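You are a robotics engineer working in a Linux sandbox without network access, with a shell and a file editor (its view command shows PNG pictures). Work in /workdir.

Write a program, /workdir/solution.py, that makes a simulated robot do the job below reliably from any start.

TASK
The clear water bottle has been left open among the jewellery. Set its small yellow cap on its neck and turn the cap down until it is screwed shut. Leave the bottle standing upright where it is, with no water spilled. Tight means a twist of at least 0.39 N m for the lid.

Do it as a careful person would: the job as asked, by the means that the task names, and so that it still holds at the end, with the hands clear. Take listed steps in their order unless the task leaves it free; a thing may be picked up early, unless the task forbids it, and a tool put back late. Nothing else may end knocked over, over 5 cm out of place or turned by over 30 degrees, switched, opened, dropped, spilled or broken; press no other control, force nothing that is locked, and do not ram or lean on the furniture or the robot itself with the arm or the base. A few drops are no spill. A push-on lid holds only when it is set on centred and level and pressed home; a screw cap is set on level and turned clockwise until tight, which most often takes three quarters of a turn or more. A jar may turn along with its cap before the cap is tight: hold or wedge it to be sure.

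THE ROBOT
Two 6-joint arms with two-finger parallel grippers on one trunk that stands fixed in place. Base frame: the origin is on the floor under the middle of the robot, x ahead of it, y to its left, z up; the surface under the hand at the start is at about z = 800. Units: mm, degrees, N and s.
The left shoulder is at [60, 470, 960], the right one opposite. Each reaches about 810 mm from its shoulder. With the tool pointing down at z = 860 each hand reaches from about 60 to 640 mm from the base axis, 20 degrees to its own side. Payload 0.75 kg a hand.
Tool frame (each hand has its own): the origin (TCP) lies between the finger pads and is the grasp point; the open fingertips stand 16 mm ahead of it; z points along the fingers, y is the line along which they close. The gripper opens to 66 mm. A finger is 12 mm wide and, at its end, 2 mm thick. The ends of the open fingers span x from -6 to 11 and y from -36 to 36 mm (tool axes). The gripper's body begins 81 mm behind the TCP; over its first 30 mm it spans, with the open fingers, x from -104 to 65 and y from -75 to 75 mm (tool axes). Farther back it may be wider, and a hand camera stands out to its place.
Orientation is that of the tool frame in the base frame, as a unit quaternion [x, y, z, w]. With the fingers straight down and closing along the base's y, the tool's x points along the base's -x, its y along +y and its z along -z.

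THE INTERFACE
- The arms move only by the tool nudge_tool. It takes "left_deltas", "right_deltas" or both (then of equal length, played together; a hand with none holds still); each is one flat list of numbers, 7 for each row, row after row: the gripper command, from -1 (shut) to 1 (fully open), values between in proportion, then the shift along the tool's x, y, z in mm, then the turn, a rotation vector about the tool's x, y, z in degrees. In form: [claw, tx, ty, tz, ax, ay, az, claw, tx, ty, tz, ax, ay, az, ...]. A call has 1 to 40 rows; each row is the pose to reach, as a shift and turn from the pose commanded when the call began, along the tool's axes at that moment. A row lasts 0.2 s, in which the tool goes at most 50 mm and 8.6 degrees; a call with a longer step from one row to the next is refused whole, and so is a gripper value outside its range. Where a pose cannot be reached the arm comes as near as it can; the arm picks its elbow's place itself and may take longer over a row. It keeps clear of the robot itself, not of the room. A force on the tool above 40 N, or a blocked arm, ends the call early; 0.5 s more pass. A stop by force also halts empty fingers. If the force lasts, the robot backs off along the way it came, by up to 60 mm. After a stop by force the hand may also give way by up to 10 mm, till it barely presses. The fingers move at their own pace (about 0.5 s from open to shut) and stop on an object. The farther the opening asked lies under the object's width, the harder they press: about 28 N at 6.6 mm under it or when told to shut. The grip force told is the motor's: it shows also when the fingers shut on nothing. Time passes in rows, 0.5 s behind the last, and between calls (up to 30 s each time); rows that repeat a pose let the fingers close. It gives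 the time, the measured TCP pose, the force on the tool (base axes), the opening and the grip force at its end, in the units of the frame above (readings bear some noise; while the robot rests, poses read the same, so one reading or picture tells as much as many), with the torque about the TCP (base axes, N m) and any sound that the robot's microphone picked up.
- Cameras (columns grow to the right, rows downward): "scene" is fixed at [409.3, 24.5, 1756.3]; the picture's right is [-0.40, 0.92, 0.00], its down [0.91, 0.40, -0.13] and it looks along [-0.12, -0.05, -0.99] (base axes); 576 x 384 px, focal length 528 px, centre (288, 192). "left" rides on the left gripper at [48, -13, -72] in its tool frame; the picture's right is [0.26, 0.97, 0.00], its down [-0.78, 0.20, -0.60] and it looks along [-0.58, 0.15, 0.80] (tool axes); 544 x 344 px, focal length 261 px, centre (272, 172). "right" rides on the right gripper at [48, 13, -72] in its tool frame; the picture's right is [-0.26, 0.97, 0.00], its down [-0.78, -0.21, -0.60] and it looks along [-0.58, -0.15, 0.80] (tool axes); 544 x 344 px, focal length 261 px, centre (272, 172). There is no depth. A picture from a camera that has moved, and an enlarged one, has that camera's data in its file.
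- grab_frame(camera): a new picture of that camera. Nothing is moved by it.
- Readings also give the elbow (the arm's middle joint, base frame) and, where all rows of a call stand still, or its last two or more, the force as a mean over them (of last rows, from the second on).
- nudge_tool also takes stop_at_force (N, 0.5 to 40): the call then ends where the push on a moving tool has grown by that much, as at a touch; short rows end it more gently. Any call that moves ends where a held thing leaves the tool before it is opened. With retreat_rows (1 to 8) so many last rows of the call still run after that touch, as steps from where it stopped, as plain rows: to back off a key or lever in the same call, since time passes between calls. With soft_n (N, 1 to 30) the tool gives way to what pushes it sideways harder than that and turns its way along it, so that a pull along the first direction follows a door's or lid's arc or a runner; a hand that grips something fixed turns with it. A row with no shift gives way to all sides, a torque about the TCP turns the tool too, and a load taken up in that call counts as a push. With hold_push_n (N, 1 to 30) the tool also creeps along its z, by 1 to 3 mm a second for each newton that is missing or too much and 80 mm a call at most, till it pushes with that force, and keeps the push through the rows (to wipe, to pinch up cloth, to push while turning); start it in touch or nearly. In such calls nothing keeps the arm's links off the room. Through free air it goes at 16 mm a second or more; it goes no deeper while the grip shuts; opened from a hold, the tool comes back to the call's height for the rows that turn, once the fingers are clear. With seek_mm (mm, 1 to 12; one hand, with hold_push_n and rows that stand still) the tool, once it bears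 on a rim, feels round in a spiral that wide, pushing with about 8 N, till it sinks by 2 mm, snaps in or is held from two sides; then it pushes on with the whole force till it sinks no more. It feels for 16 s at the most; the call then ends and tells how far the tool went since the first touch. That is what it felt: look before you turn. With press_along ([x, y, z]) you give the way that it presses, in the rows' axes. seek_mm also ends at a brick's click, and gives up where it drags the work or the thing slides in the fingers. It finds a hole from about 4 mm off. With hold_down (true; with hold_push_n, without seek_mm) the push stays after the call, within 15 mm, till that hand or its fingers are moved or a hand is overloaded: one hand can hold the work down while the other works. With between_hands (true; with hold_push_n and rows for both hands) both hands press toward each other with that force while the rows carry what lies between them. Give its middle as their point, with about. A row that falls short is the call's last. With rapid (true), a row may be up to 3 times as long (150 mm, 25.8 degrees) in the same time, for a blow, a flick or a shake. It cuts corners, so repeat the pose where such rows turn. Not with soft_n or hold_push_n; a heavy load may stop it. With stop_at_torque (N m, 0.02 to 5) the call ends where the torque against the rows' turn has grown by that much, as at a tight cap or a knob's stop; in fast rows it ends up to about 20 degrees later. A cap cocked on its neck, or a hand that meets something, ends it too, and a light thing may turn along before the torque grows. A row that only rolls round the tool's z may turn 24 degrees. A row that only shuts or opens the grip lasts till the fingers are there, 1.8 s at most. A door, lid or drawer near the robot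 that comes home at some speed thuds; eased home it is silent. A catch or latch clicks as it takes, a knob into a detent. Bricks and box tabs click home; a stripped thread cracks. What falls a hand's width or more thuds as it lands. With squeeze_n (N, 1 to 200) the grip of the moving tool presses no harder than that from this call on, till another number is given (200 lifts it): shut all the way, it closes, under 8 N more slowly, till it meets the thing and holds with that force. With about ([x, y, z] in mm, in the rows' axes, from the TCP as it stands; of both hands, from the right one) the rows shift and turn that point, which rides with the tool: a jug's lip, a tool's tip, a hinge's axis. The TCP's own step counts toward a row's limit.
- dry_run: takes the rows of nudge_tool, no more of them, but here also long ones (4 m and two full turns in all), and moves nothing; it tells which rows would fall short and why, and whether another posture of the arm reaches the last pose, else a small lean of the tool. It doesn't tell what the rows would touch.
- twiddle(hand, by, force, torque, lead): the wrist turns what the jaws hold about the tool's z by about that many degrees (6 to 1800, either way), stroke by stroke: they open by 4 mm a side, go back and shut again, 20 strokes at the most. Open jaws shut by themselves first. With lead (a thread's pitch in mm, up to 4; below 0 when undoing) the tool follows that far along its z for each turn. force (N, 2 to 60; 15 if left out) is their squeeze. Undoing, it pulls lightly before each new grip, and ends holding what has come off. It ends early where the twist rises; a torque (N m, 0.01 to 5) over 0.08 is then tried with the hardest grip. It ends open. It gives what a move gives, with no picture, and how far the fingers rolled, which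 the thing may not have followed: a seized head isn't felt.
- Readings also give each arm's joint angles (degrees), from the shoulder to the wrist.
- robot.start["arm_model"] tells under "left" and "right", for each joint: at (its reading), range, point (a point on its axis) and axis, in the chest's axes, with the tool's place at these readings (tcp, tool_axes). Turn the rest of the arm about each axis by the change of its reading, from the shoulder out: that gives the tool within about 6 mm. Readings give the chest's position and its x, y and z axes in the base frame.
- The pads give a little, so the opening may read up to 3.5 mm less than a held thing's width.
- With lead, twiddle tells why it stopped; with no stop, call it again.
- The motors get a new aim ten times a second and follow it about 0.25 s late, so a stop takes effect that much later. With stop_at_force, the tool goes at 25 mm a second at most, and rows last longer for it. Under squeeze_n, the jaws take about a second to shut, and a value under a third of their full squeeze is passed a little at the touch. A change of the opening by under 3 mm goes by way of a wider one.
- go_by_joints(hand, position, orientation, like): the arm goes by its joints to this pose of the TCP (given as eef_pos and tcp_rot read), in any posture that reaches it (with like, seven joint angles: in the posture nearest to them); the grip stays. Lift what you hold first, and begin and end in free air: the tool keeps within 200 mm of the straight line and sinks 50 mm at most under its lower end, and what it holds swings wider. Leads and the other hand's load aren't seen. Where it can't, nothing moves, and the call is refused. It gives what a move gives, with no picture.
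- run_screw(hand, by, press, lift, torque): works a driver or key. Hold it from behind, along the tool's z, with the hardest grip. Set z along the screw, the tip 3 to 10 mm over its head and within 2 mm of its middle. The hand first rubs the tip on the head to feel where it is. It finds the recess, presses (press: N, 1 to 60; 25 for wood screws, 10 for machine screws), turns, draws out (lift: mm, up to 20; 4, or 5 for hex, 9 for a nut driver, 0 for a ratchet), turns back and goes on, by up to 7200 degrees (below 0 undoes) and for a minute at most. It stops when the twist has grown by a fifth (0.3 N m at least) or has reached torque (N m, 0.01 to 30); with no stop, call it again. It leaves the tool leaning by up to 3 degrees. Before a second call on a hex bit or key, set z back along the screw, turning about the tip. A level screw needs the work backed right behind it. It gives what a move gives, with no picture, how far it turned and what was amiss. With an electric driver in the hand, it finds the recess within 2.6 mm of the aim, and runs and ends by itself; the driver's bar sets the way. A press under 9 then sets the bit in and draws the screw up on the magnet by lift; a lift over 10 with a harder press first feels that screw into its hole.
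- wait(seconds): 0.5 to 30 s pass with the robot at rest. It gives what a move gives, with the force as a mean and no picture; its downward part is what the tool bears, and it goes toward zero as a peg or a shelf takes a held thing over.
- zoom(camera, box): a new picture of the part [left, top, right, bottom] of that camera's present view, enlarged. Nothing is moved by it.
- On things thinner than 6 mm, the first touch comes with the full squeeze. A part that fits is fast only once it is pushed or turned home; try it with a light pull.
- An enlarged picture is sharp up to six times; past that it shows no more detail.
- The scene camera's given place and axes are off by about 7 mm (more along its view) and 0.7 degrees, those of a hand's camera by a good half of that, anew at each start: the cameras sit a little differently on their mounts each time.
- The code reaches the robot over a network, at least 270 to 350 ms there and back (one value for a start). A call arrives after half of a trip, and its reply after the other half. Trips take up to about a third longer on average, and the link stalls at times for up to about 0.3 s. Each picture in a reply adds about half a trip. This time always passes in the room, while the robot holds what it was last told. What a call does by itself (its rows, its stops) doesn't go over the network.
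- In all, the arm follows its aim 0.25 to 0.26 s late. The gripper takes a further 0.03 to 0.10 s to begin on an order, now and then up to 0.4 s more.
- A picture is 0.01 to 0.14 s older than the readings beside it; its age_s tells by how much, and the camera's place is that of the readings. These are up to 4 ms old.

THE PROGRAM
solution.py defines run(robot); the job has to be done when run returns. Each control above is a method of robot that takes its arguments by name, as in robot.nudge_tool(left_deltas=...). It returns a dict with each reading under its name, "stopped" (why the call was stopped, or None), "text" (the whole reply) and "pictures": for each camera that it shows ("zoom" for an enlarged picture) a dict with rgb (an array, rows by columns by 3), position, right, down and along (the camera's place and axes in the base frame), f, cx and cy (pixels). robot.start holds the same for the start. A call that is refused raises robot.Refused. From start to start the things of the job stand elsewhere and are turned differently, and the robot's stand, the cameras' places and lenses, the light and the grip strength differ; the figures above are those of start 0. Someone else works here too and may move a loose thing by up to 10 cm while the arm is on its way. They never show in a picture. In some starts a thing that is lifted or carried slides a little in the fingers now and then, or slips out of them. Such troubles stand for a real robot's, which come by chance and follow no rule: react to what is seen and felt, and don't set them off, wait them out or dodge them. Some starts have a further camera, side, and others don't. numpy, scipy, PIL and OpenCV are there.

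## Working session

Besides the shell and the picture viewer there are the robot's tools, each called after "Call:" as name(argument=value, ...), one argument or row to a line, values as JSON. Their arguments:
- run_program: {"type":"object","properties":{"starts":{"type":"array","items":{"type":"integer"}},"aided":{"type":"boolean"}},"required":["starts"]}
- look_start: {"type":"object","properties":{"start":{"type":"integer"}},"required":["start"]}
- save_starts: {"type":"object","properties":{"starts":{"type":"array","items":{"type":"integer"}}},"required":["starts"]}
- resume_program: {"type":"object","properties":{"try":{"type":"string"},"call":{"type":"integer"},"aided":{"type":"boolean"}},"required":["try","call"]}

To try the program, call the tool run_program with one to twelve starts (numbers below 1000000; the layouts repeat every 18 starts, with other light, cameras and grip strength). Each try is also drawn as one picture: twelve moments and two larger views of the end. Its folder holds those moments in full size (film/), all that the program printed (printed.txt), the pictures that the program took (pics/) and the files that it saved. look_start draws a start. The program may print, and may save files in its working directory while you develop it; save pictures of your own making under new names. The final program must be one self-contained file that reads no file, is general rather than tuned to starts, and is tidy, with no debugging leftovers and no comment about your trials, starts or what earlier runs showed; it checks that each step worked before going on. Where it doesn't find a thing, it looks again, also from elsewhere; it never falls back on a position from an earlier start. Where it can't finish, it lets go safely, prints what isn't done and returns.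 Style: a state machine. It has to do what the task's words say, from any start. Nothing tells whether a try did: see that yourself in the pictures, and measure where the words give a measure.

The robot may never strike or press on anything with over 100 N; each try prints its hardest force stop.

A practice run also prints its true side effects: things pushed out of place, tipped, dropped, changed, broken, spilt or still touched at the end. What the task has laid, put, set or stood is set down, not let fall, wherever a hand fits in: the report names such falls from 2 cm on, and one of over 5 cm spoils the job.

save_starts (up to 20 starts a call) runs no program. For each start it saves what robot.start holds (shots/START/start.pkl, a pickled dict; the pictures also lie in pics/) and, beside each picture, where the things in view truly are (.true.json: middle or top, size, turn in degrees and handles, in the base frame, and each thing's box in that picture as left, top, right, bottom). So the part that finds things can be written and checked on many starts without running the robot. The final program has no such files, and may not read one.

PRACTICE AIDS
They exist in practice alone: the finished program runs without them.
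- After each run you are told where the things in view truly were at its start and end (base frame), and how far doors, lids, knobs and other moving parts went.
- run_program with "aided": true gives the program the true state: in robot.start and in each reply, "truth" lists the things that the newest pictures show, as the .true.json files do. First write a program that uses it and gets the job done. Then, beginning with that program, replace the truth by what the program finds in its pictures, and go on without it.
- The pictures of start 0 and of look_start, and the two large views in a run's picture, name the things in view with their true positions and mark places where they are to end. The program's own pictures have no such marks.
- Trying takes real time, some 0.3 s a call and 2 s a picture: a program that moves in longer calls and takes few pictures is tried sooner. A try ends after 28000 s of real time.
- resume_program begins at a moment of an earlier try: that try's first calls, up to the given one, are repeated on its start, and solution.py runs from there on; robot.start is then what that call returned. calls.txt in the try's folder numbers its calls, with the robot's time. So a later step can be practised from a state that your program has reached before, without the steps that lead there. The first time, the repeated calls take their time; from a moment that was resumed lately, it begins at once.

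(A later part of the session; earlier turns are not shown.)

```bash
        place = view.position + ray * (z - view.position[2]) / min(ray[2], -1e-3)
        cv2.circle(spots, pixel, max(5, int(14 * view.scale(place))), -1.0, -1)
        if np.all(place[:2] > WORK_AREA[0]) and np.all(place[:2] < WORK_AREA[1]):
            matches.append(match_outline(view, outline, place, UP, 19.0))
            if len(matches) == 16:
                break
    places = []
    for _, place in sorted(matches, key=lambda match: -match[0]):
        if all(norm(place - other) > 15 for other in places):
            places.append(place)
    return places[:count]


def mount_error(view, position, axes, opening):
    """How far a hand's camera sits off its stated place (tool axes), told by the fingertips."""
    edge, onward, within = [], [], []
    for side in (-1, 1):
        near = np.array([7.5, side * opening / 2, 16.0])
        far, back = near - [10, 0, 0], near + [0, 2.2 * side, 0]
        for start, way in ((near, far - near), (far, [-3.3, 0, -25]), (back, [4.8, 7 * side, -20])):
            for share in np.linspace(0.15, 0.85, 10):
                edge.append(start + share * np.array(way))
                onward.append(edge[-1] + unit(way))
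                within.append([2, side * (opening / 2 + 3), 6])
    edge, onward, within = (position + np.array(p) @ axes.T for p in (edge, onward, within))
    shift, score = np.zeros(3), 0.0
    for step, count, blur in ((2.0, 8, 3.0), (0.7, 4, 1.5), (0.2, 4, 0.8)):
        pixels = view.project(edge - shift)
        normals = normals_of(view.project(onward - shift) - pixels)
        normals *= 1.5 * blur * np.sign(np.sum(normals * (pixels - view.project(within - shift)), 1))[:, None]
        ticks = step * np.arange(-count, count + 1)
        shifts = shift + lattice(ticks, ticks, ticks)
        pixels = view.project(edge - shifts[:, None])
        scores = np.tanh(step_between(view.brightness(blur), pixels + normals, pixels - normals) / 0.6).mean(1)
        shift, score = shifts[scores.argmax()], float(scores.max())
    return axes.T @ shift, score


# ---------------------------------------------------------------- the robot

class Stopped(Exception):
    """A move ended early."""


class GiveUp(Exception):
    """The job cannot be finished."""


class Link:
    """The robot with its newest readings."""

    def __init__(self, robot):
        self.robot = robot
        self.readings = dict(robot.start)

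    def call(self, control, **arguments):
        reply = getattr(self.robot, control)(**arguments)
        self.readings.update(reply)
        return reply


class Camera:
    """A fixed camera."""

    aim_error = 0.012  # radians

    def __init__(self, link, name):
        self.link, self.name = link, name
        self.lens = View(link.robot.start["pictures"][name])

    def shift(self):
        return np.zeros(3)

    def placed(self):
        return self.lens

    def wide(self):
        return View(self.link.call("grab_frame", camera=self.name)["pictures"][self.name], self.shift())

    def close_up(self, point, radius):
        """An enlarged picture round a point, or None where that is out of view."""
        lens = self.placed()
        pixel, half = lens.project(point), max(radius * lens.scale(point), 24) * np.array([1.3, 1.0])
        if np.any(pixel < 0) or np.any(pixel > lens.size):
            return None
        box = np.r_[np.maximum(pixel - half, 0), np.minimum(pixel + half, lens.size)]
        reply = self.link.call("zoom", camera=self.name, box=[int(edge) for edge in box])
        return View(reply["pictures"]["zoom"], self.shift())

    def see(self, outline, guess, slack, axis=UP):
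        return find(self.close_up(guess, 20 + slack), outline, guess, slack, axis)

    def confirm(self, outline, guess, z, slack=12.0):
        """Where a thing near the guess is, if its size in the picture suits the height z."""
        seen = self.see(outline, guess, slack)
        if seen is None or seen.contrast + seen.fit < 1.05:
            return None
        origin = self.placed().position
        ray, by_size = unit(seen.centre - origin), norm(seen.centre - origin)
        slope = max(-ray[2], 0.05)
        by_height = (origin[2] - z) / slope
        errors = np.array([0.03 * by_size, (8 + self.aim_error * by_size) / slope])
        if abs(by_size - by_height) > 2.5 * norm(errors):
            return None
        return at_height(origin + ray * np.average([by_size, by_height], weights=errors ** -2), z)

    def search(self, outline, z):
        """Where in the work area the cap or the ring is, or None."""
        for guess in likely_places(self.wide(), outline, z):
            place = self.confirm(outline, guess, z)
            if place is not None:
                return place
        return None


class HandCamera(Camera):
    """A camera on a hand.  It gives places as that arm's readings have them."""

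    aim_error = 0.07

    def __init__(self, arm):
        super().__init__(arm.link, arm.name)
        self.arm = arm
        self.mount = arm.axes.T @ (self.lens.position - arm.position)
        self.mount_axes = arm.axes.T @ self.lens.axes
        self.error = np.zeros(3)

    def shift(self):
        return self.arm.axes @ self.error

    def placed(self):
        self.lens.position = self.arm.point(self.mount + self.error)
        self.lens.axes = self.arm.axes @ self.mount_axes
        return self.lens

    def calibrate(self):
        self.error = np.zeros(3)
        self.error, score = mount_error(self.wide(), self.arm.position, self.arm.axes, self.arm.opening)
        return score > 0.25


class Arm:
    """One arm, moved to poses in the base frame."""

    def __init__(self, link, name):
        self.link, self.name = link, name
        self.side = 1 if name == "left" else -1
        self.model = link.robot.start["arm_model"][name]
        self.chest_axes = np.array(link.readings["chest axes"]).T
        self.shoulder = link.readings["chest position"] + self.chest_axes @ self.model["point"][1]
        self.command = (self.position, self.axes)
        self.claw = 1.0
        self.camera = HandCamera(self)

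    def reading(self, what):
        return np.array(self.link.readings[f"{self.name}_{what}"], float)

    @property
    def position(self):
        return self.reading("eef_pos")

    @property
    def axes(self):
        return Rotation.from_quat(self.reading("tcp_rot")).as_matrix()

    @property
    def opening(self):
        return float(self.reading("grip_width"))

    @property
    def heading(self):
        return bearing(np.cross(self.axes[:, 1], UP))

    def point(self, in_tool):
        return self.position + self.axes @ in_tool

    def distance_to(self, point):
        return norm((point - self.shoulder)[:2])

    def bearing_to(self, point):
        return bearing(point - self.shoulder)

    def stretch(self, position, axes):
        return norm(position - WRIST_TO_TCP * axes[:, 2] - self.shoulder)

    def within_reach(self, position, axes):
        """The position, drawn level toward the shoulder as far as the arm's length demands."""
        wrist = position - WRIST_TO_TCP * axes[:, 2] - self.shoulder
        excess = norm(wrist[:2]) - np.sqrt(FULL_REACH ** 2 - wrist[2] ** 2)
        return position - max(excess, 0.0) * unit(at_height(wrist, 0))

    def jacobian(self):
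        """The tool's motion (see motion) for a degree of each joint."""
        turn, shift, points, directions = np.eye(3), np.zeros(3), [], []
        changes = self.reading("joint angles") - self.model["at"]
        for point, axis, change in zip(self.model["point"], self.model["axis"], changes):
            if norm(axis) > 0.5:
                points.append(turn @ point + shift)
                directions.append(turn @ unit(axis))
                step = rotation(directions[-1] * change)
                turn, shift = step @ turn, step @ (shift - points[-1]) + points[-1]
        levers = np.cross(directions, turn @ self.model["tcp"] + shift - points)
        return np.radians(np.r_[self.chest_axes @ levers.T, WRIST_TO_TCP * self.chest_axes @ np.transpose(directions)])

    @staticmethod
    def motion(start, end):
        """Shift and turn between two poses, the turn as an arc about the wrist."""
        return np.r_[end[0] - start[0], WRIST_TO_TCP * np.radians(rotation_vector(end[1] @ start[1].T))]

    def play(self, poses):
        for first in range(0, len(poses), 40):
            origin, frame = self.command
            rows = []
            for position, axes in poses[first:first + 40]:
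                self.command = (self.within_reach(position, axes), axes)
                rows += [self.claw, *(frame.T @ (self.command[0] - origin)), *rotation_vector(frame.T @ axes)]
            reply = self.link.call("nudge_tool", **{f"{self.name}_deltas": [float(x) for x in rows]})
            if reply["stopped"]:
                self.command = (self.position, self.axes)
                raise Stopped(reply["stopped"])

    def go(self, position, axes=None, pace=25.0):
        """Command a straight move, pace mm a row."""
        origin, frame = self.command
        turn = np.zeros(3) if axes is None else rotation_vector(axes @ frame.T)
        rows = int(max(norm(position - origin) / pace, norm(turn) / 6.0)) + 1
        self.play([(origin + (position - origin) * share, rotation(turn * share) @ frame)
                   for share in np.arange(1, rows + 1) / rows])

    def steer(self, position, axes, pace=10.0, after=None):
        """Move to a nearby pose, with each joint's aim leading by what its friction takes.

        In touch with something, give the pose aimed at before as after: no push builds up then.
        """
        jacobian, here = self.jacobian(), (self.position, self.axes)
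        inverse = np.linalg.solve(jacobian.T @ jacobian + 0.02 * np.eye(6), jacobian.T)
        need = inverse @ self.motion(after or here, (self.within_reach(position, axes), axes))
        offset = np.zeros(6) if after else self.motion(here, self.command)
        lead = inverse @ offset
        wanted = np.where(need > 0, LEAD_UP, LEAD_DOWN)
        enough = (np.abs(need) < 3) & (lead / wanted > 1)
        offset += jacobian @ (np.where(enough, 0, wanted - lead) * np.clip(np.abs(need) / 0.1, 0, 1))
        self.go(position + offset[:3], rotation(np.degrees(offset[3:] / WRIST_TO_TCP)) @ axes, pace)

    def grip(self, claw):
        self.claw = claw
        self.play([self.command] * 2)

    def rise(self, z=TRAVEL_Z, pace=25.0):
        if self.command[0][2] < z - 1:
            self.go(at_height(self.command[0], z), pace=pace)

    def park(self, heading=45.0, lean=20.0):
        """Draw the hand back toward its shoulder, looking over the table."""
        heading *= -self.side
        self.rise()
        self.go(at_height(self.shoulder + 340 * ahead(heading), 1140), attitude(heading, lean), 35.0)


# ---------------------------------------------------------------- the job

class Job:
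    """A state machine: each state is a method that checks its step and gives the next state."""

    VISITS = {"locate": 8, "pick_cap": 8, "hold_bottle": 5, "seat_cap": 6, "regrip": 30, "turn_cap": 30,
              "inspect": 6, "recover": 6}

    def __init__(self, robot):
        self.link = Link(robot)
        self.arms = [Arm(self.link, "left"), Arm(self.link, "right")]
        self.fixed_cameras = [Camera(self.link, name) for name in robot.start["pictures"]
                              if name not in ("left", "right")]
        self.fixed_cameras.sort(key=lambda camera: camera.lens.axes[2, 2])
        self.capper, self.holder = self.arms
        self.bottle = self.cap = None       # rough places of the ring and of the loose cap
        self.ring = self.axis = None        # the ring and the bottle's axis as the capper sees them
        self.held = self.held_axis = None   # the cap in the capper's tool frame
        self.hold_heading = self.first_heading = self.last_heading = 0.0
        self.drift = np.zeros(3)            # how the neck seems to move to the capper over a stroke
        self.carrying = self.holding = self.on_neck = False
        self.turned = self.twist = 0.0

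    def run(self):
        state, visits = self.prepare, Counter()
        try:
            while state is not None:
                visits[state.__name__] += 1
                if visits[state.__name__] > self.VISITS.get(state.__name__, 10):
                    raise GiveUp(f"the step '{state.__name__}' keeps failing")
                try:
                    state = state()
                except Stopped:
                    state = self.recover
        except (GiveUp, self.link.robot.Refused) as reason:
            self.let_go_safely()
            where = "on the neck but not known to be tight" if self.on_neck else "not on the bottle"
            print(f"Not done: the cap is {where}; {reason}.")

    # ---- finding and planning

    def look_for(self, outline, z):
        """Search with the fixed cameras, then with the free hands' from several places."""
        for camera in self.fixed_cameras:
            place = camera.search(outline, z)
            if place is not None:
                return place
        free = [arm for arm in self.arms
                if not (self.carrying if arm is self.capper else self.holding)]
        for heading, lean in ((45, 20), (45, 40), (20, 30), (70, 30), (30, 52), (45, 0)):
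            for arm in free:
                arm.park(heading, lean)
                place = arm.camera.search(outline, z)
                if place is not None:
                    arm.park()
                    return place
        return None

    def find_bottle(self):
        self.bottle = self.look_for(ring_outline, RING_Z)
        if self.bottle is None:
            raise GiveUp("the bottle is nowhere to be seen")

    def plan_headings(self):
        """Share the room round the bottle: the holder's heading and the ends of a stroke."""
        capper, holder, away = self.capper, self.holder, self.capper.side
        hold = self.bottle - HOLD_BELOW_RING * UP
        self.hold_heading = holder.bearing_to(hold)
        for _ in range(25):
            if holder.stretch(hold, attitude(self.hold_heading + away, 90)) < FULL_REACH - 6:
                self.hold_heading += away
        top = self.bottle + 30 * UP
        headings = [heading for heading in capper.bearing_to(top) + np.arange(-50, 51)
                    if capper.stretch(top - 4 * ahead(heading), attitude(heading, LEAN)) < EASY_REACH + 6
                    and away * (self.hold_heading - heading) >= HANDS_APART]
        if len(headings) < 20 or holder.distance_to(hold) > FULL_REACH + WRIST_TO_TCP + 25:
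            raise GiveUp("the bottle stands beyond the reach of both hands together")
        self.first_heading, self.last_heading = headings[-1], headings[0]

    def pick_heading(self, arm, cap):
        """The heading from which a hand gets at a cap on the table best, or None."""
        choices = []
        for change in range(-80, 81, 4):
            heading = arm.bearing_to(cap) + change
            axes = attitude(heading, LEAN)
            position = cap - axes @ PICK_POINT
            gap = min(bottle_clearance(place, axes, self.bottle) for place in
                      (position, position + 60 * UP - 40 * ahead(heading)))
            if gap > 8 and arm.stretch(position, axes) < EASY_REACH:
                choices.append((min(gap, 55) - 0.3 * abs(change), heading))
        return max(choices)[1] if choices else None

    def see_neck(self, slack, cap=None, cap_axis=None):
        """Sight the ring and the cap in one picture of the capper's; None if either is missed.

        The cap is looked for at the given place, else on the neck.
        """
        middle = self.ring + 6 * self.axis if cap is None else (self.ring + cap) / 2
        view = self.capper.camera.close_up(middle, 22 + norm(middle - self.ring) + slack / 2)
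        ring = find(view, ring_outline, self.ring, slack, self.axis)
        if ring is None:
            return None
        self.ring, self.axis = ring.centre, unit(self.axis + 2 * ring.axis)
        if cap is None:
            cap, cap_axis = self.ring + 12 * self.axis, self.axis
        return find(view, cap_outline, cap, 6.0, cap_axis)

    def over_ring(self, cap):
        """A sighted cap's distance from the bottle's axis and its height over the ring."""
        height = float((cap.centre - self.ring) @ self.axis)
        return norm(cap.centre - self.ring - height * self.axis), height

    def note_grasp(self, cap):
        self.held = self.capper.axes.T @ (cap.centre - self.capper.position)
        self.held_axis = self.capper.axes.T @ cap.axis

    def cap_in_fingers(self):
        return self.capper.claw < 0 and 26 < self.capper.opening < 35

    def close_on_cap(self, cap, heading, grasp, look):
        """Bring the open fingers round a sighted cap, looking again after each move, and shut them."""
        arm, axis = self.capper, cap.axis
        for attempt in range(7):
            axes = aligning(UP, axis) @ attitude(heading, LEAN)
            miss = cap.centre - arm.point(grasp)
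            if np.all(np.abs(rotation(-UP * heading) @ miss) < np.array([1.6, 1.0, 1.0]) + 0.15 * attempt):
                arm.grip(-1)
                self.note_grasp(cap)
                return self.cap_in_fingers()
            above = 18.0 if miss[2] < -30 else 1.5 if miss[2] < -8 else 0.0
            arm.steer(cap.centre - axes @ grasp + above * UP, axes)
            cap = look(cap)
            if cap is None:
                return False
            axis = unit(2 * axis + cap.axis)
        return False

    def open_over_neck(self):
        """Ease the push, open the capper's fingers and lift them just clear of the cap."""
        arm = self.capper
        arm.go(at_height(arm.command[0], max(arm.command[0][2], arm.position[2] + 3)))
        arm.grip(0.8)
        arm.steer(arm.position + 22 * UP, arm.axes, 15.0)

    def release_bottle(self):
        arm = self.holder
        arm.grip(1)
        self.holding = False
        arm.steer(arm.position + 15 * UP, arm.axes)
        self.withdraw_holder()

    def withdraw_holder(self):
        """Back the level hand away and swing it down in the arm's own plane."""
        arm = self.holder
        arm.go(arm.command[0] - 80 * ahead(arm.heading), pace=15.0)
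        heading = arm.bearing_to(self.bottle)
        base = arm.shoulder + min(arm.distance_to(self.bottle) - 130, 520) * ahead(heading)
        arm.go(at_height(base, 1020), attitude(heading, 90))
        arm.go(at_height(base - 40 * ahead(heading), TRAVEL_Z + 20), attitude(heading, 20))
        arm.park()

    def put_cap_down(self):
        """Set the carried cap back where it was picked up."""
        arm = self.capper
        heading = self.pick_heading(arm, self.cap)
        axes = attitude(arm.bearing_to(self.cap) if heading is None else heading, LEAN)
        arm.rise()
        arm.go(at_height(self.cap, TRAVEL_Z), axes)
        arm.go(at_height(self.cap, TABLE + 50))
        for _ in range(12):
            z = arm.position[2]
            arm.go(arm.command[0] - 6 * UP, pace=3.0)
            if z - arm.position[2] < 1.5 and arm.position[2] - arm.command[0][2] > 10:
                break
        arm.grip(1)
        self.carrying = False
        arm.rise()

    def let_go_safely(self):
        steps = []
        if self.carrying:
            steps.append(self.capper.park)
        elif self.on_neck:
            steps += [self.open_over_neck, self.capper.park]
        if self.holding:
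            steps.append(self.release_bottle)
        if self.carrying:
            steps.append(self.put_cap_down)
        for step in steps + [self.capper.park]:
            try:
                step()
            except (Stopped, self.link.robot.Refused) as reason:
                print(f"While letting go: {reason}")

    # ---- states

    def prepare(self):
        for arm in self.arms:
            for lean in (20, 5, 30):
                arm.park(lean=lean)
                if arm.camera.calibrate():
                    break
            else:
                raise GiveUp(f"the {arm.name} camera does not show its fingers")
        return self.locate

    def locate(self):
        self.find_bottle()
        self.cap = self.look_for(cap_outline, CAP_Z)
        if self.cap is None:
            raise GiveUp("the cap is nowhere to be seen")
        self.capper, self.holder = sorted(self.arms, key=lambda arm: arm.distance_to(self.bottle))
        self.plan_headings()
        return self.pick_cap

    def pick_cap(self):
        arm = self.capper
        heading = self.pick_heading(arm, self.cap)
        if heading is None:
            raise GiveUp("the cap lies out of reach")
        axes = attitude(heading, LEAN)
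        lookout = self.cap - axes @ PICK_POINT + 60 * UP - 40 * ahead(heading)
        arm.go(at_height(lookout, TRAVEL_Z), axes, 35.0)
        arm.go(lookout)
        cap = arm.camera.see(cap_outline, self.cap, 40.0)
        if cap is not None and self.close_on_cap(
                cap, heading, PICK_POINT, lambda last: arm.camera.see(cap_outline, last.centre, 9.0, last.axis)):
            self.carrying = True
            return self.lift_cap
        arm.grip(1)
        arm.park()
        return self.locate

    def lift_cap(self):
        arm = self.capper
        arm.go(arm.command[0] + 60 * UP - 40 * ahead(arm.heading), pace=12.0)
        arm.rise()
        heading = (self.first_heading + self.last_heading) / 2
        arm.go(at_height(self.bottle - 110 * ahead(heading), TRAVEL_Z), attitude(heading, LEAN))
        return self.hold_bottle if self.cap_in_fingers() else self.recover

    def hold_bottle(self):
        arm = self.holder
        heading = arm.bearing_to(self.bottle)
        base = arm.shoulder + min(arm.distance_to(self.bottle) - 130, 520) * ahead(heading)
        arm.go(at_height(base - 40 * ahead(heading), TRAVEL_Z + 20), attitude(heading, 20), 35.0)
        arm.go(at_height(base, 1020), attitude(heading, 90))
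        forward, level = ahead(self.hold_heading), attitude(self.hold_heading, 90)
        arm.go(self.bottle - 95 * forward, level)
        ring, axis = arm.camera.see(ring_outline, self.bottle, 42.0), UP
        for short in (40, 0, 0, 0):
            if ring is None:
                break
            axis = unit(axis + 2 * (ring.axis - forward * (ring.axis @ forward)))
            axes = aligning(UP, axis) @ level
            miss = arm.axes.T @ (ring.centre - 8 * axis - arm.position)
            if abs(miss[1]) < 2 and abs(miss[2]) < 4:
                break
            arm.steer(ring.centre - 8 * axis - short * forward, axes)
            ring = arm.camera.see(ring_outline, ring.centre, 10.0, axis)
        if ring is not None:
            for _ in range(3):
                goal = ring.centre - HOLD_BELOW_RING * axis
                arm.steer(goal, axes, 8.0)
                if abs((goal - arm.position) @ axes[:, 1]) < 0.8 and abs(goal[2] - arm.position[2]) < 3:
                    break
            self.holding = True
            arm.grip(-1)
            if 36 < arm.opening < 63:
                return self.survey_neck
            self.release_bottle()
        else:
            self.withdraw_holder()
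        return self.relocate_bottle

    def relocate_bottle(self):
        self.capper.park(lean=LEAN)
        self.find_bottle()
        self.plan_headings()
        return self.hold_bottle

    def survey_neck(self):
        """Sight the neck from both ends of the stroke, ending over it at the stroke's start."""
        arm = self.capper
        if not self.cap_in_fingers():
            return self.recover
        self.ring, self.axis, places = self.bottle, UP, []
        for heading, height, slack in ((self.last_heading, 62, 36.0), (self.first_heading, 44, 22.0)):
            axes = attitude(heading, LEAN)
            arm.go(self.ring + height * UP - 15 * ahead(heading) - axes @ self.held, axes)
            ring = arm.camera.see(ring_outline, self.ring, slack)
            if ring is None:
                raise GiveUp("the neck is not to be seen")
            self.ring, self.axis = ring.centre, ring.axis
            places.append(ring.centre)
        self.drift = places[0] - places[1]
        return self.seat_cap

    def seat_cap(self):
        """Bring the cap level and centred over the rim, and lower it onto the thread."""
        arm, tilts = self.capper, []
        for _ in range(14):
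            if not self.cap_in_fingers():
                return self.recover
            cap = self.see_neck(8.0, arm.point(self.held), arm.axes @ self.held_axis)
            if cap is None:
                break
            self.note_grasp(cap)
            tilts.append(self.held_axis)
            aside, height = self.over_ring(cap)
            if height < ON_THREAD and aside < 2.5:
                self.carrying, self.on_neck, self.turned = False, True, 0.0
                return self.turn_cap
            if height > ON_RIM + 10:
                goal = ON_RIM + 6
            elif height < ON_RIM - 2 or (aside < 1.2 and height < ON_RIM + 4):
                goal = ON_THREAD - 4
            else:
                goal = ON_RIM + 1.5
            axes = aligning(arm.axes @ unit(np.mean(tilts[-3:], 0)), self.axis) @ arm.axes
            arm.steer(self.ring + goal * self.axis - axes @ self.held, axes, 5.0)
        arm.rise(pace=10.0)
        return self.survey_neck

    def turn_cap(self):
        """One clockwise stroke about the bottle's axis, pushing lightly, until the twist is there."""
        arm = self.capper
        pivot, start_axes = arm.point(self.held), arm.axes
        stroke = self.first_heading - self.last_heading
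        aim, angle, strained, twists = (arm.position - 4 * UP, arm.axes), 0.0, 0.0, [0.0]
        while angle < stroke - 1 and strained < 24:
            step = min(4.0 if twists[-1] > TWIST_RISING else 11.0, stroke - angle)
            angle += step
            axes = rotation(-self.axis * angle) @ start_axes
            last, aim = aim, (pivot + self.drift * angle / stroke - 4 * UP - axes @ self.held, axes)
            arm.steer(*aim, after=last)
            if not self.cap_in_fingers():
                break
            # Joint friction adds to the turning wrist's reading and takes from the holding one's.
            twists.append((arm.reading("moment")[2] - self.holder.reading("moment")[2]) / 2)
            strained += step * (min(twists[-2:]) > TWIST_RISING)
            self.turned += step
            self.twist = max(self.twist, min(twists[-2:]))
            if self.twist > TWIST_AIM:
                break
        self.open_over_neck()
        if self.twist > TWIST_AIM or strained >= 24:
            return self.inspect
        if self.turned > 1000:
            raise GiveUp("the cap turns without getting tight")
        return self.regrip

    def regrip(self):
        """Swing the open hand back to the stroke's start and take the cap anew."""
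        arm = self.capper
        self.ring = arm.point(self.held) - 34 * UP
        at_end = abs(arm.heading - self.last_heading) < 8
        before = self.see_neck(12.0)
        axes = aligning(UP, self.axis) @ attitude(self.first_heading, LEAN)
        self.ring = self.ring - self.drift * (self.first_heading - arm.heading) / (self.first_heading - self.last_heading)
        arm.go(self.ring + 36 * UP - axes @ TURN_POINT, axes)
        cap = self.see_neck(14.0)
        if cap is None:
            return self.recover
        if before is not None and at_end:
            self.drift = before.centre - cap.centre
        if self.close_on_cap(cap, self.first_heading, TURN_POINT, lambda last: self.see_neck(6.0)):
            return self.turn_cap
        self.open_over_neck()
        return self.regrip

    def inspect(self):
        """The cap resists: see that it sits low and level and that the twist was enough."""
        self.ring = self.capper.point(self.held) - 34 * UP
        cap = self.see_neck(12.0)
        if cap is None:
            return self.recover
        if self.over_ring(cap)[1] > SCREWED_HOME or self.twist < TIGHT + 0.05:
            self.twist = 0.0
            return self.regrip
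        return self.finish

    def finish(self):
        self.capper.park()
        self.release_bottle()
        print(f"Done: the cap is screwed home, turned {self.turned:.0f} degrees to {self.twist:.2f} N m.")
        return None

    def recover(self):
        raise GiveUp("something went wrong")


def run(robot):
    Job(robot).run()
E
cat > hook.py <<'E'

# ================= development hook (not part of the final file)
import pickle, time as _t, traceback
np.set_printoptions(precision=1,suppress=True,linewidth=200)
_LOG=[];_TXT=[];_J=[None];_N=[0]
def _p(*a): _TXT.append(' '.join(str(x) for x in a))
def _truth():
    T={t['name']:t for t in _J[0].link.readings.get('truth',[])}
    return ' '.join(f"{n[0]}{np.array(T[n]['centre'],int)}y{T[n]['yaw']:.0f}t{T[n]['tilt']}" for n in('water bottle','lid') if n in T)
_call=Link.call
def _c(self,control,**k):
    r=_call(self,control,**k);_N[0]+=1
    if control in('zoom','grab_frame'):
        p=dict(list(r['pictures'].values())[0]);p['rgb']=cv2.imencode('.png',np.ascontiguousarray(p['rgb']))[1]
        cam=[c for c in _J[0].fixed_cameras+[a.camera for a in _J[0].arms] if c.name==k['camera']][0]
        p['position']=p['position']+cam.shift()
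        _LOG.append(dict(cam=k['camera'],pic=p,finds=[],call=_N[0],truth=r.get('truth'),now={a:b for a,b in self.readings.items() if a.startswith(('left_','right_'))}))
    elif control=='nudge_tool':
        for a in _J[0].arms:
            if a.name+'_deltas' in k:
                o=[b for b in _J[0].arms if b is not a][0]
                odd=[l for l in r['text'].split('\n') if not l.startswith(('left_','right_','time','chest','left joints','right joints'))]
                _p(f"#{_N[0]} {r['time']} {a.name[0]}",a.position,'e',a.position-a.command[0],f"h{a.heading:.0f}",'F',a.reading('contact_force').round().astype(int),'Mz %.2f %.2f Mt %.2f'%(a.reading('moment')[2],o.reading('moment')[2],a.reading('moment')@a.axes[:,2]),'g',a.opening,a.reading('grip_force'),'q',np.delete(a.reading('joint angles'),2).round().astype(int),_truth(),*odd)
    return r
Link.call=_c
_find=find
def find(view,outline,guess,slack,axis=UP,*a,**k):
    s=_find(view,outline,guess,slack,axis,*a,**k)
    if view is None: _p('   OUT OF VIEW');return s
    e=_LOG[-1];e['finds'].append((outline.__name__,np.array(guess),slack,np.array(axis),None if s is None else tuple(s)))
    t=f"   p{len(_LOG)-1} {e['cam']} {outline.__name__[:4]}"
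    if s is None:_p(t,'MISS',guess)
    else:
        arm=[a for a in _J[0].arms if a.name==e['cam']]
        _p(t,s.centre,'d',s.centre-guess,'tilt',np.degrees(s.axis[:2]),f"{s.contrast:.2f} {s.fit:.2f}",*(['tool',arm[0].axes.T@(s.centre-arm[0].position)] if arm else []))
    return s
_or=Job.over_ring
def _o(self,cap):
    r=_or(self,cap);_p('   OVER %.1f %.1f ang %.1f'%(*r,angle_between(cap.axis,self.axis)));return r
Job.over_ring=_o
def _wrap(n):
    f=getattr(Job,n)
    def g(self,*a):
        _p('STATE',n,self.link.readings['time'],f"turned {self.turned:.0f} twist {self.twist:.2f} heads {self.hold_heading:.0f} {self.first_heading:.0f} {self.last_heading:.0f} drift",self.drift);return f(self,*a)
    g.__name__=n;setattr(Job,n,g)
_names=[n for n in vars(Job) if callable(getattr(Job,n)) and not n.startswith('__')]
for _n in _names[_names.index('prepare'):]+['let_go_safely']:_wrap(_n)
def run(robot):
    j=_J[0]=Job(robot)
    try: (globals().get('EXP') or Job.run)(j)
    finally:
        _p('END',j.link.readings['time'],'mount',*[a.camera.error for a in j.arms],'cpu %.0f'%_t.process_time())
        open('log.txt','w').write('\n'.join(_TXT)+'\n');pickle.dump(_LOG,open('log.pkl','wb'))
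E
cat > show.py <<'E'
import sys,pickle
from main import *
import main
from mont import mont
def load(run):
    log=pickle.load(open(f'runs/{run}/log.pkl','rb'))
    return log
def view_of(e):
    p=dict(e['pic']);p['rgb']=cv2.imdecode(p['rgb'],1);return View(p)
def draw(e,label=''):
    v=view_of(e);im=cv2.resize(v.rgb[:,:,::-1].astype(np.uint8),None,fx=2,fy=2)
    for name,guess,slack,axis,s in e['finds']:
        c,a=(guess,axis) if s is None else s[:2]
        for u in v.project(c+getattr(main,name)(v,c,a)[0])[::2]:cv2.circle(im,tuple((u*2).astype(int).tolist()),2,(0,0,255) if s is None else (0,255,0),-1)
    if e['cam'] in('left','right'):im=im[::-1,::-1].copy()
    cv2.putText(im,label,(5,35),0,1.2,(0,255,0),2);return im
if __name__=='__main__':
    ims=[]
    for arg in sys.argv[2:]:
        run,sel=arg.split(':');log=load(run)
        ims+=[draw(log[i],f"{run[4:]} p{i} {log[i]['cam']}") for i in eval(f'[{sel}]')]
    k=int(sys.argv[1]);mont(ims,'/tmp/m.png',k,1600//k,1012//k)
E
cat > t7.py <<'E'
from main import *
import pickle,json,time
np.set_printoptions(precision=0,suppress=True)
t0=time.time()
for s in range(58):
    d=pickle.load(open(f'shots/{s}/start.pkl','rb'))
    t={x['name']:x for x in json.load(open(f'shots/{s%18}/pics/000_scene.true.json'))['things']}
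    o=[]
    for n in('scene','side'):
        if n not in d['pictures']:continue
        v=View(d['pictures'][n])
        for ol,z,nm in((ring_outline,RING_Z,'water bottle'),(cap_outline,CAP_Z,'lid')):
            tp=at_height(t[nm]['centre'],z)
            e=[norm(v.project(p)-v.project(tp))/v.scale(tp) for p in likely_places(v,ol,z)]
            k=[i for i,x in enumerate(e) if x<35]
            if not k or k[0]>0:o.append(f"{n} {nm[:3]} {k[:1]}")
    far=[n+str(np.array(d[n+'_eef_pos'])) for n in('left','right') if abs(d[n+'_eef_pos'][1])>300]
    if o or far:print(s,o,far)
print(time.time()-t0)
E
python t7.py
```

```text
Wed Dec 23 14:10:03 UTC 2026
2 [] ['left[ 330.  717. 1104.]']
5 [] ['left[ 245.  664. 1112.]']
8 ['scene wat [2]'] []
9 ['scene wat [2]'] []
15 ['scene wat []'] []
19 ['scene wat []'] []
22 ['scene wat [1]'] []
26 ['scene wat []'] []
27 ['scene wat [1]'] []
32 [] ['right[ 301. -470. 1158.]']
33 ['scene wat [1]'] []
37 ['scene wat []'] []
40 ['scene wat [1]'] ['left[ 397.  470. 1115.]']
44 ['scene wat [1]'] []
45 ['scene wat []'] []
47 [] ['right[ 300. -470. 1158.]']
51 [] ['left[ 397.  470. 1116.]']
55 ['scene wat []'] []
56 [] ['left[ 330.  717. 1104.]']
39.06007266044617
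```

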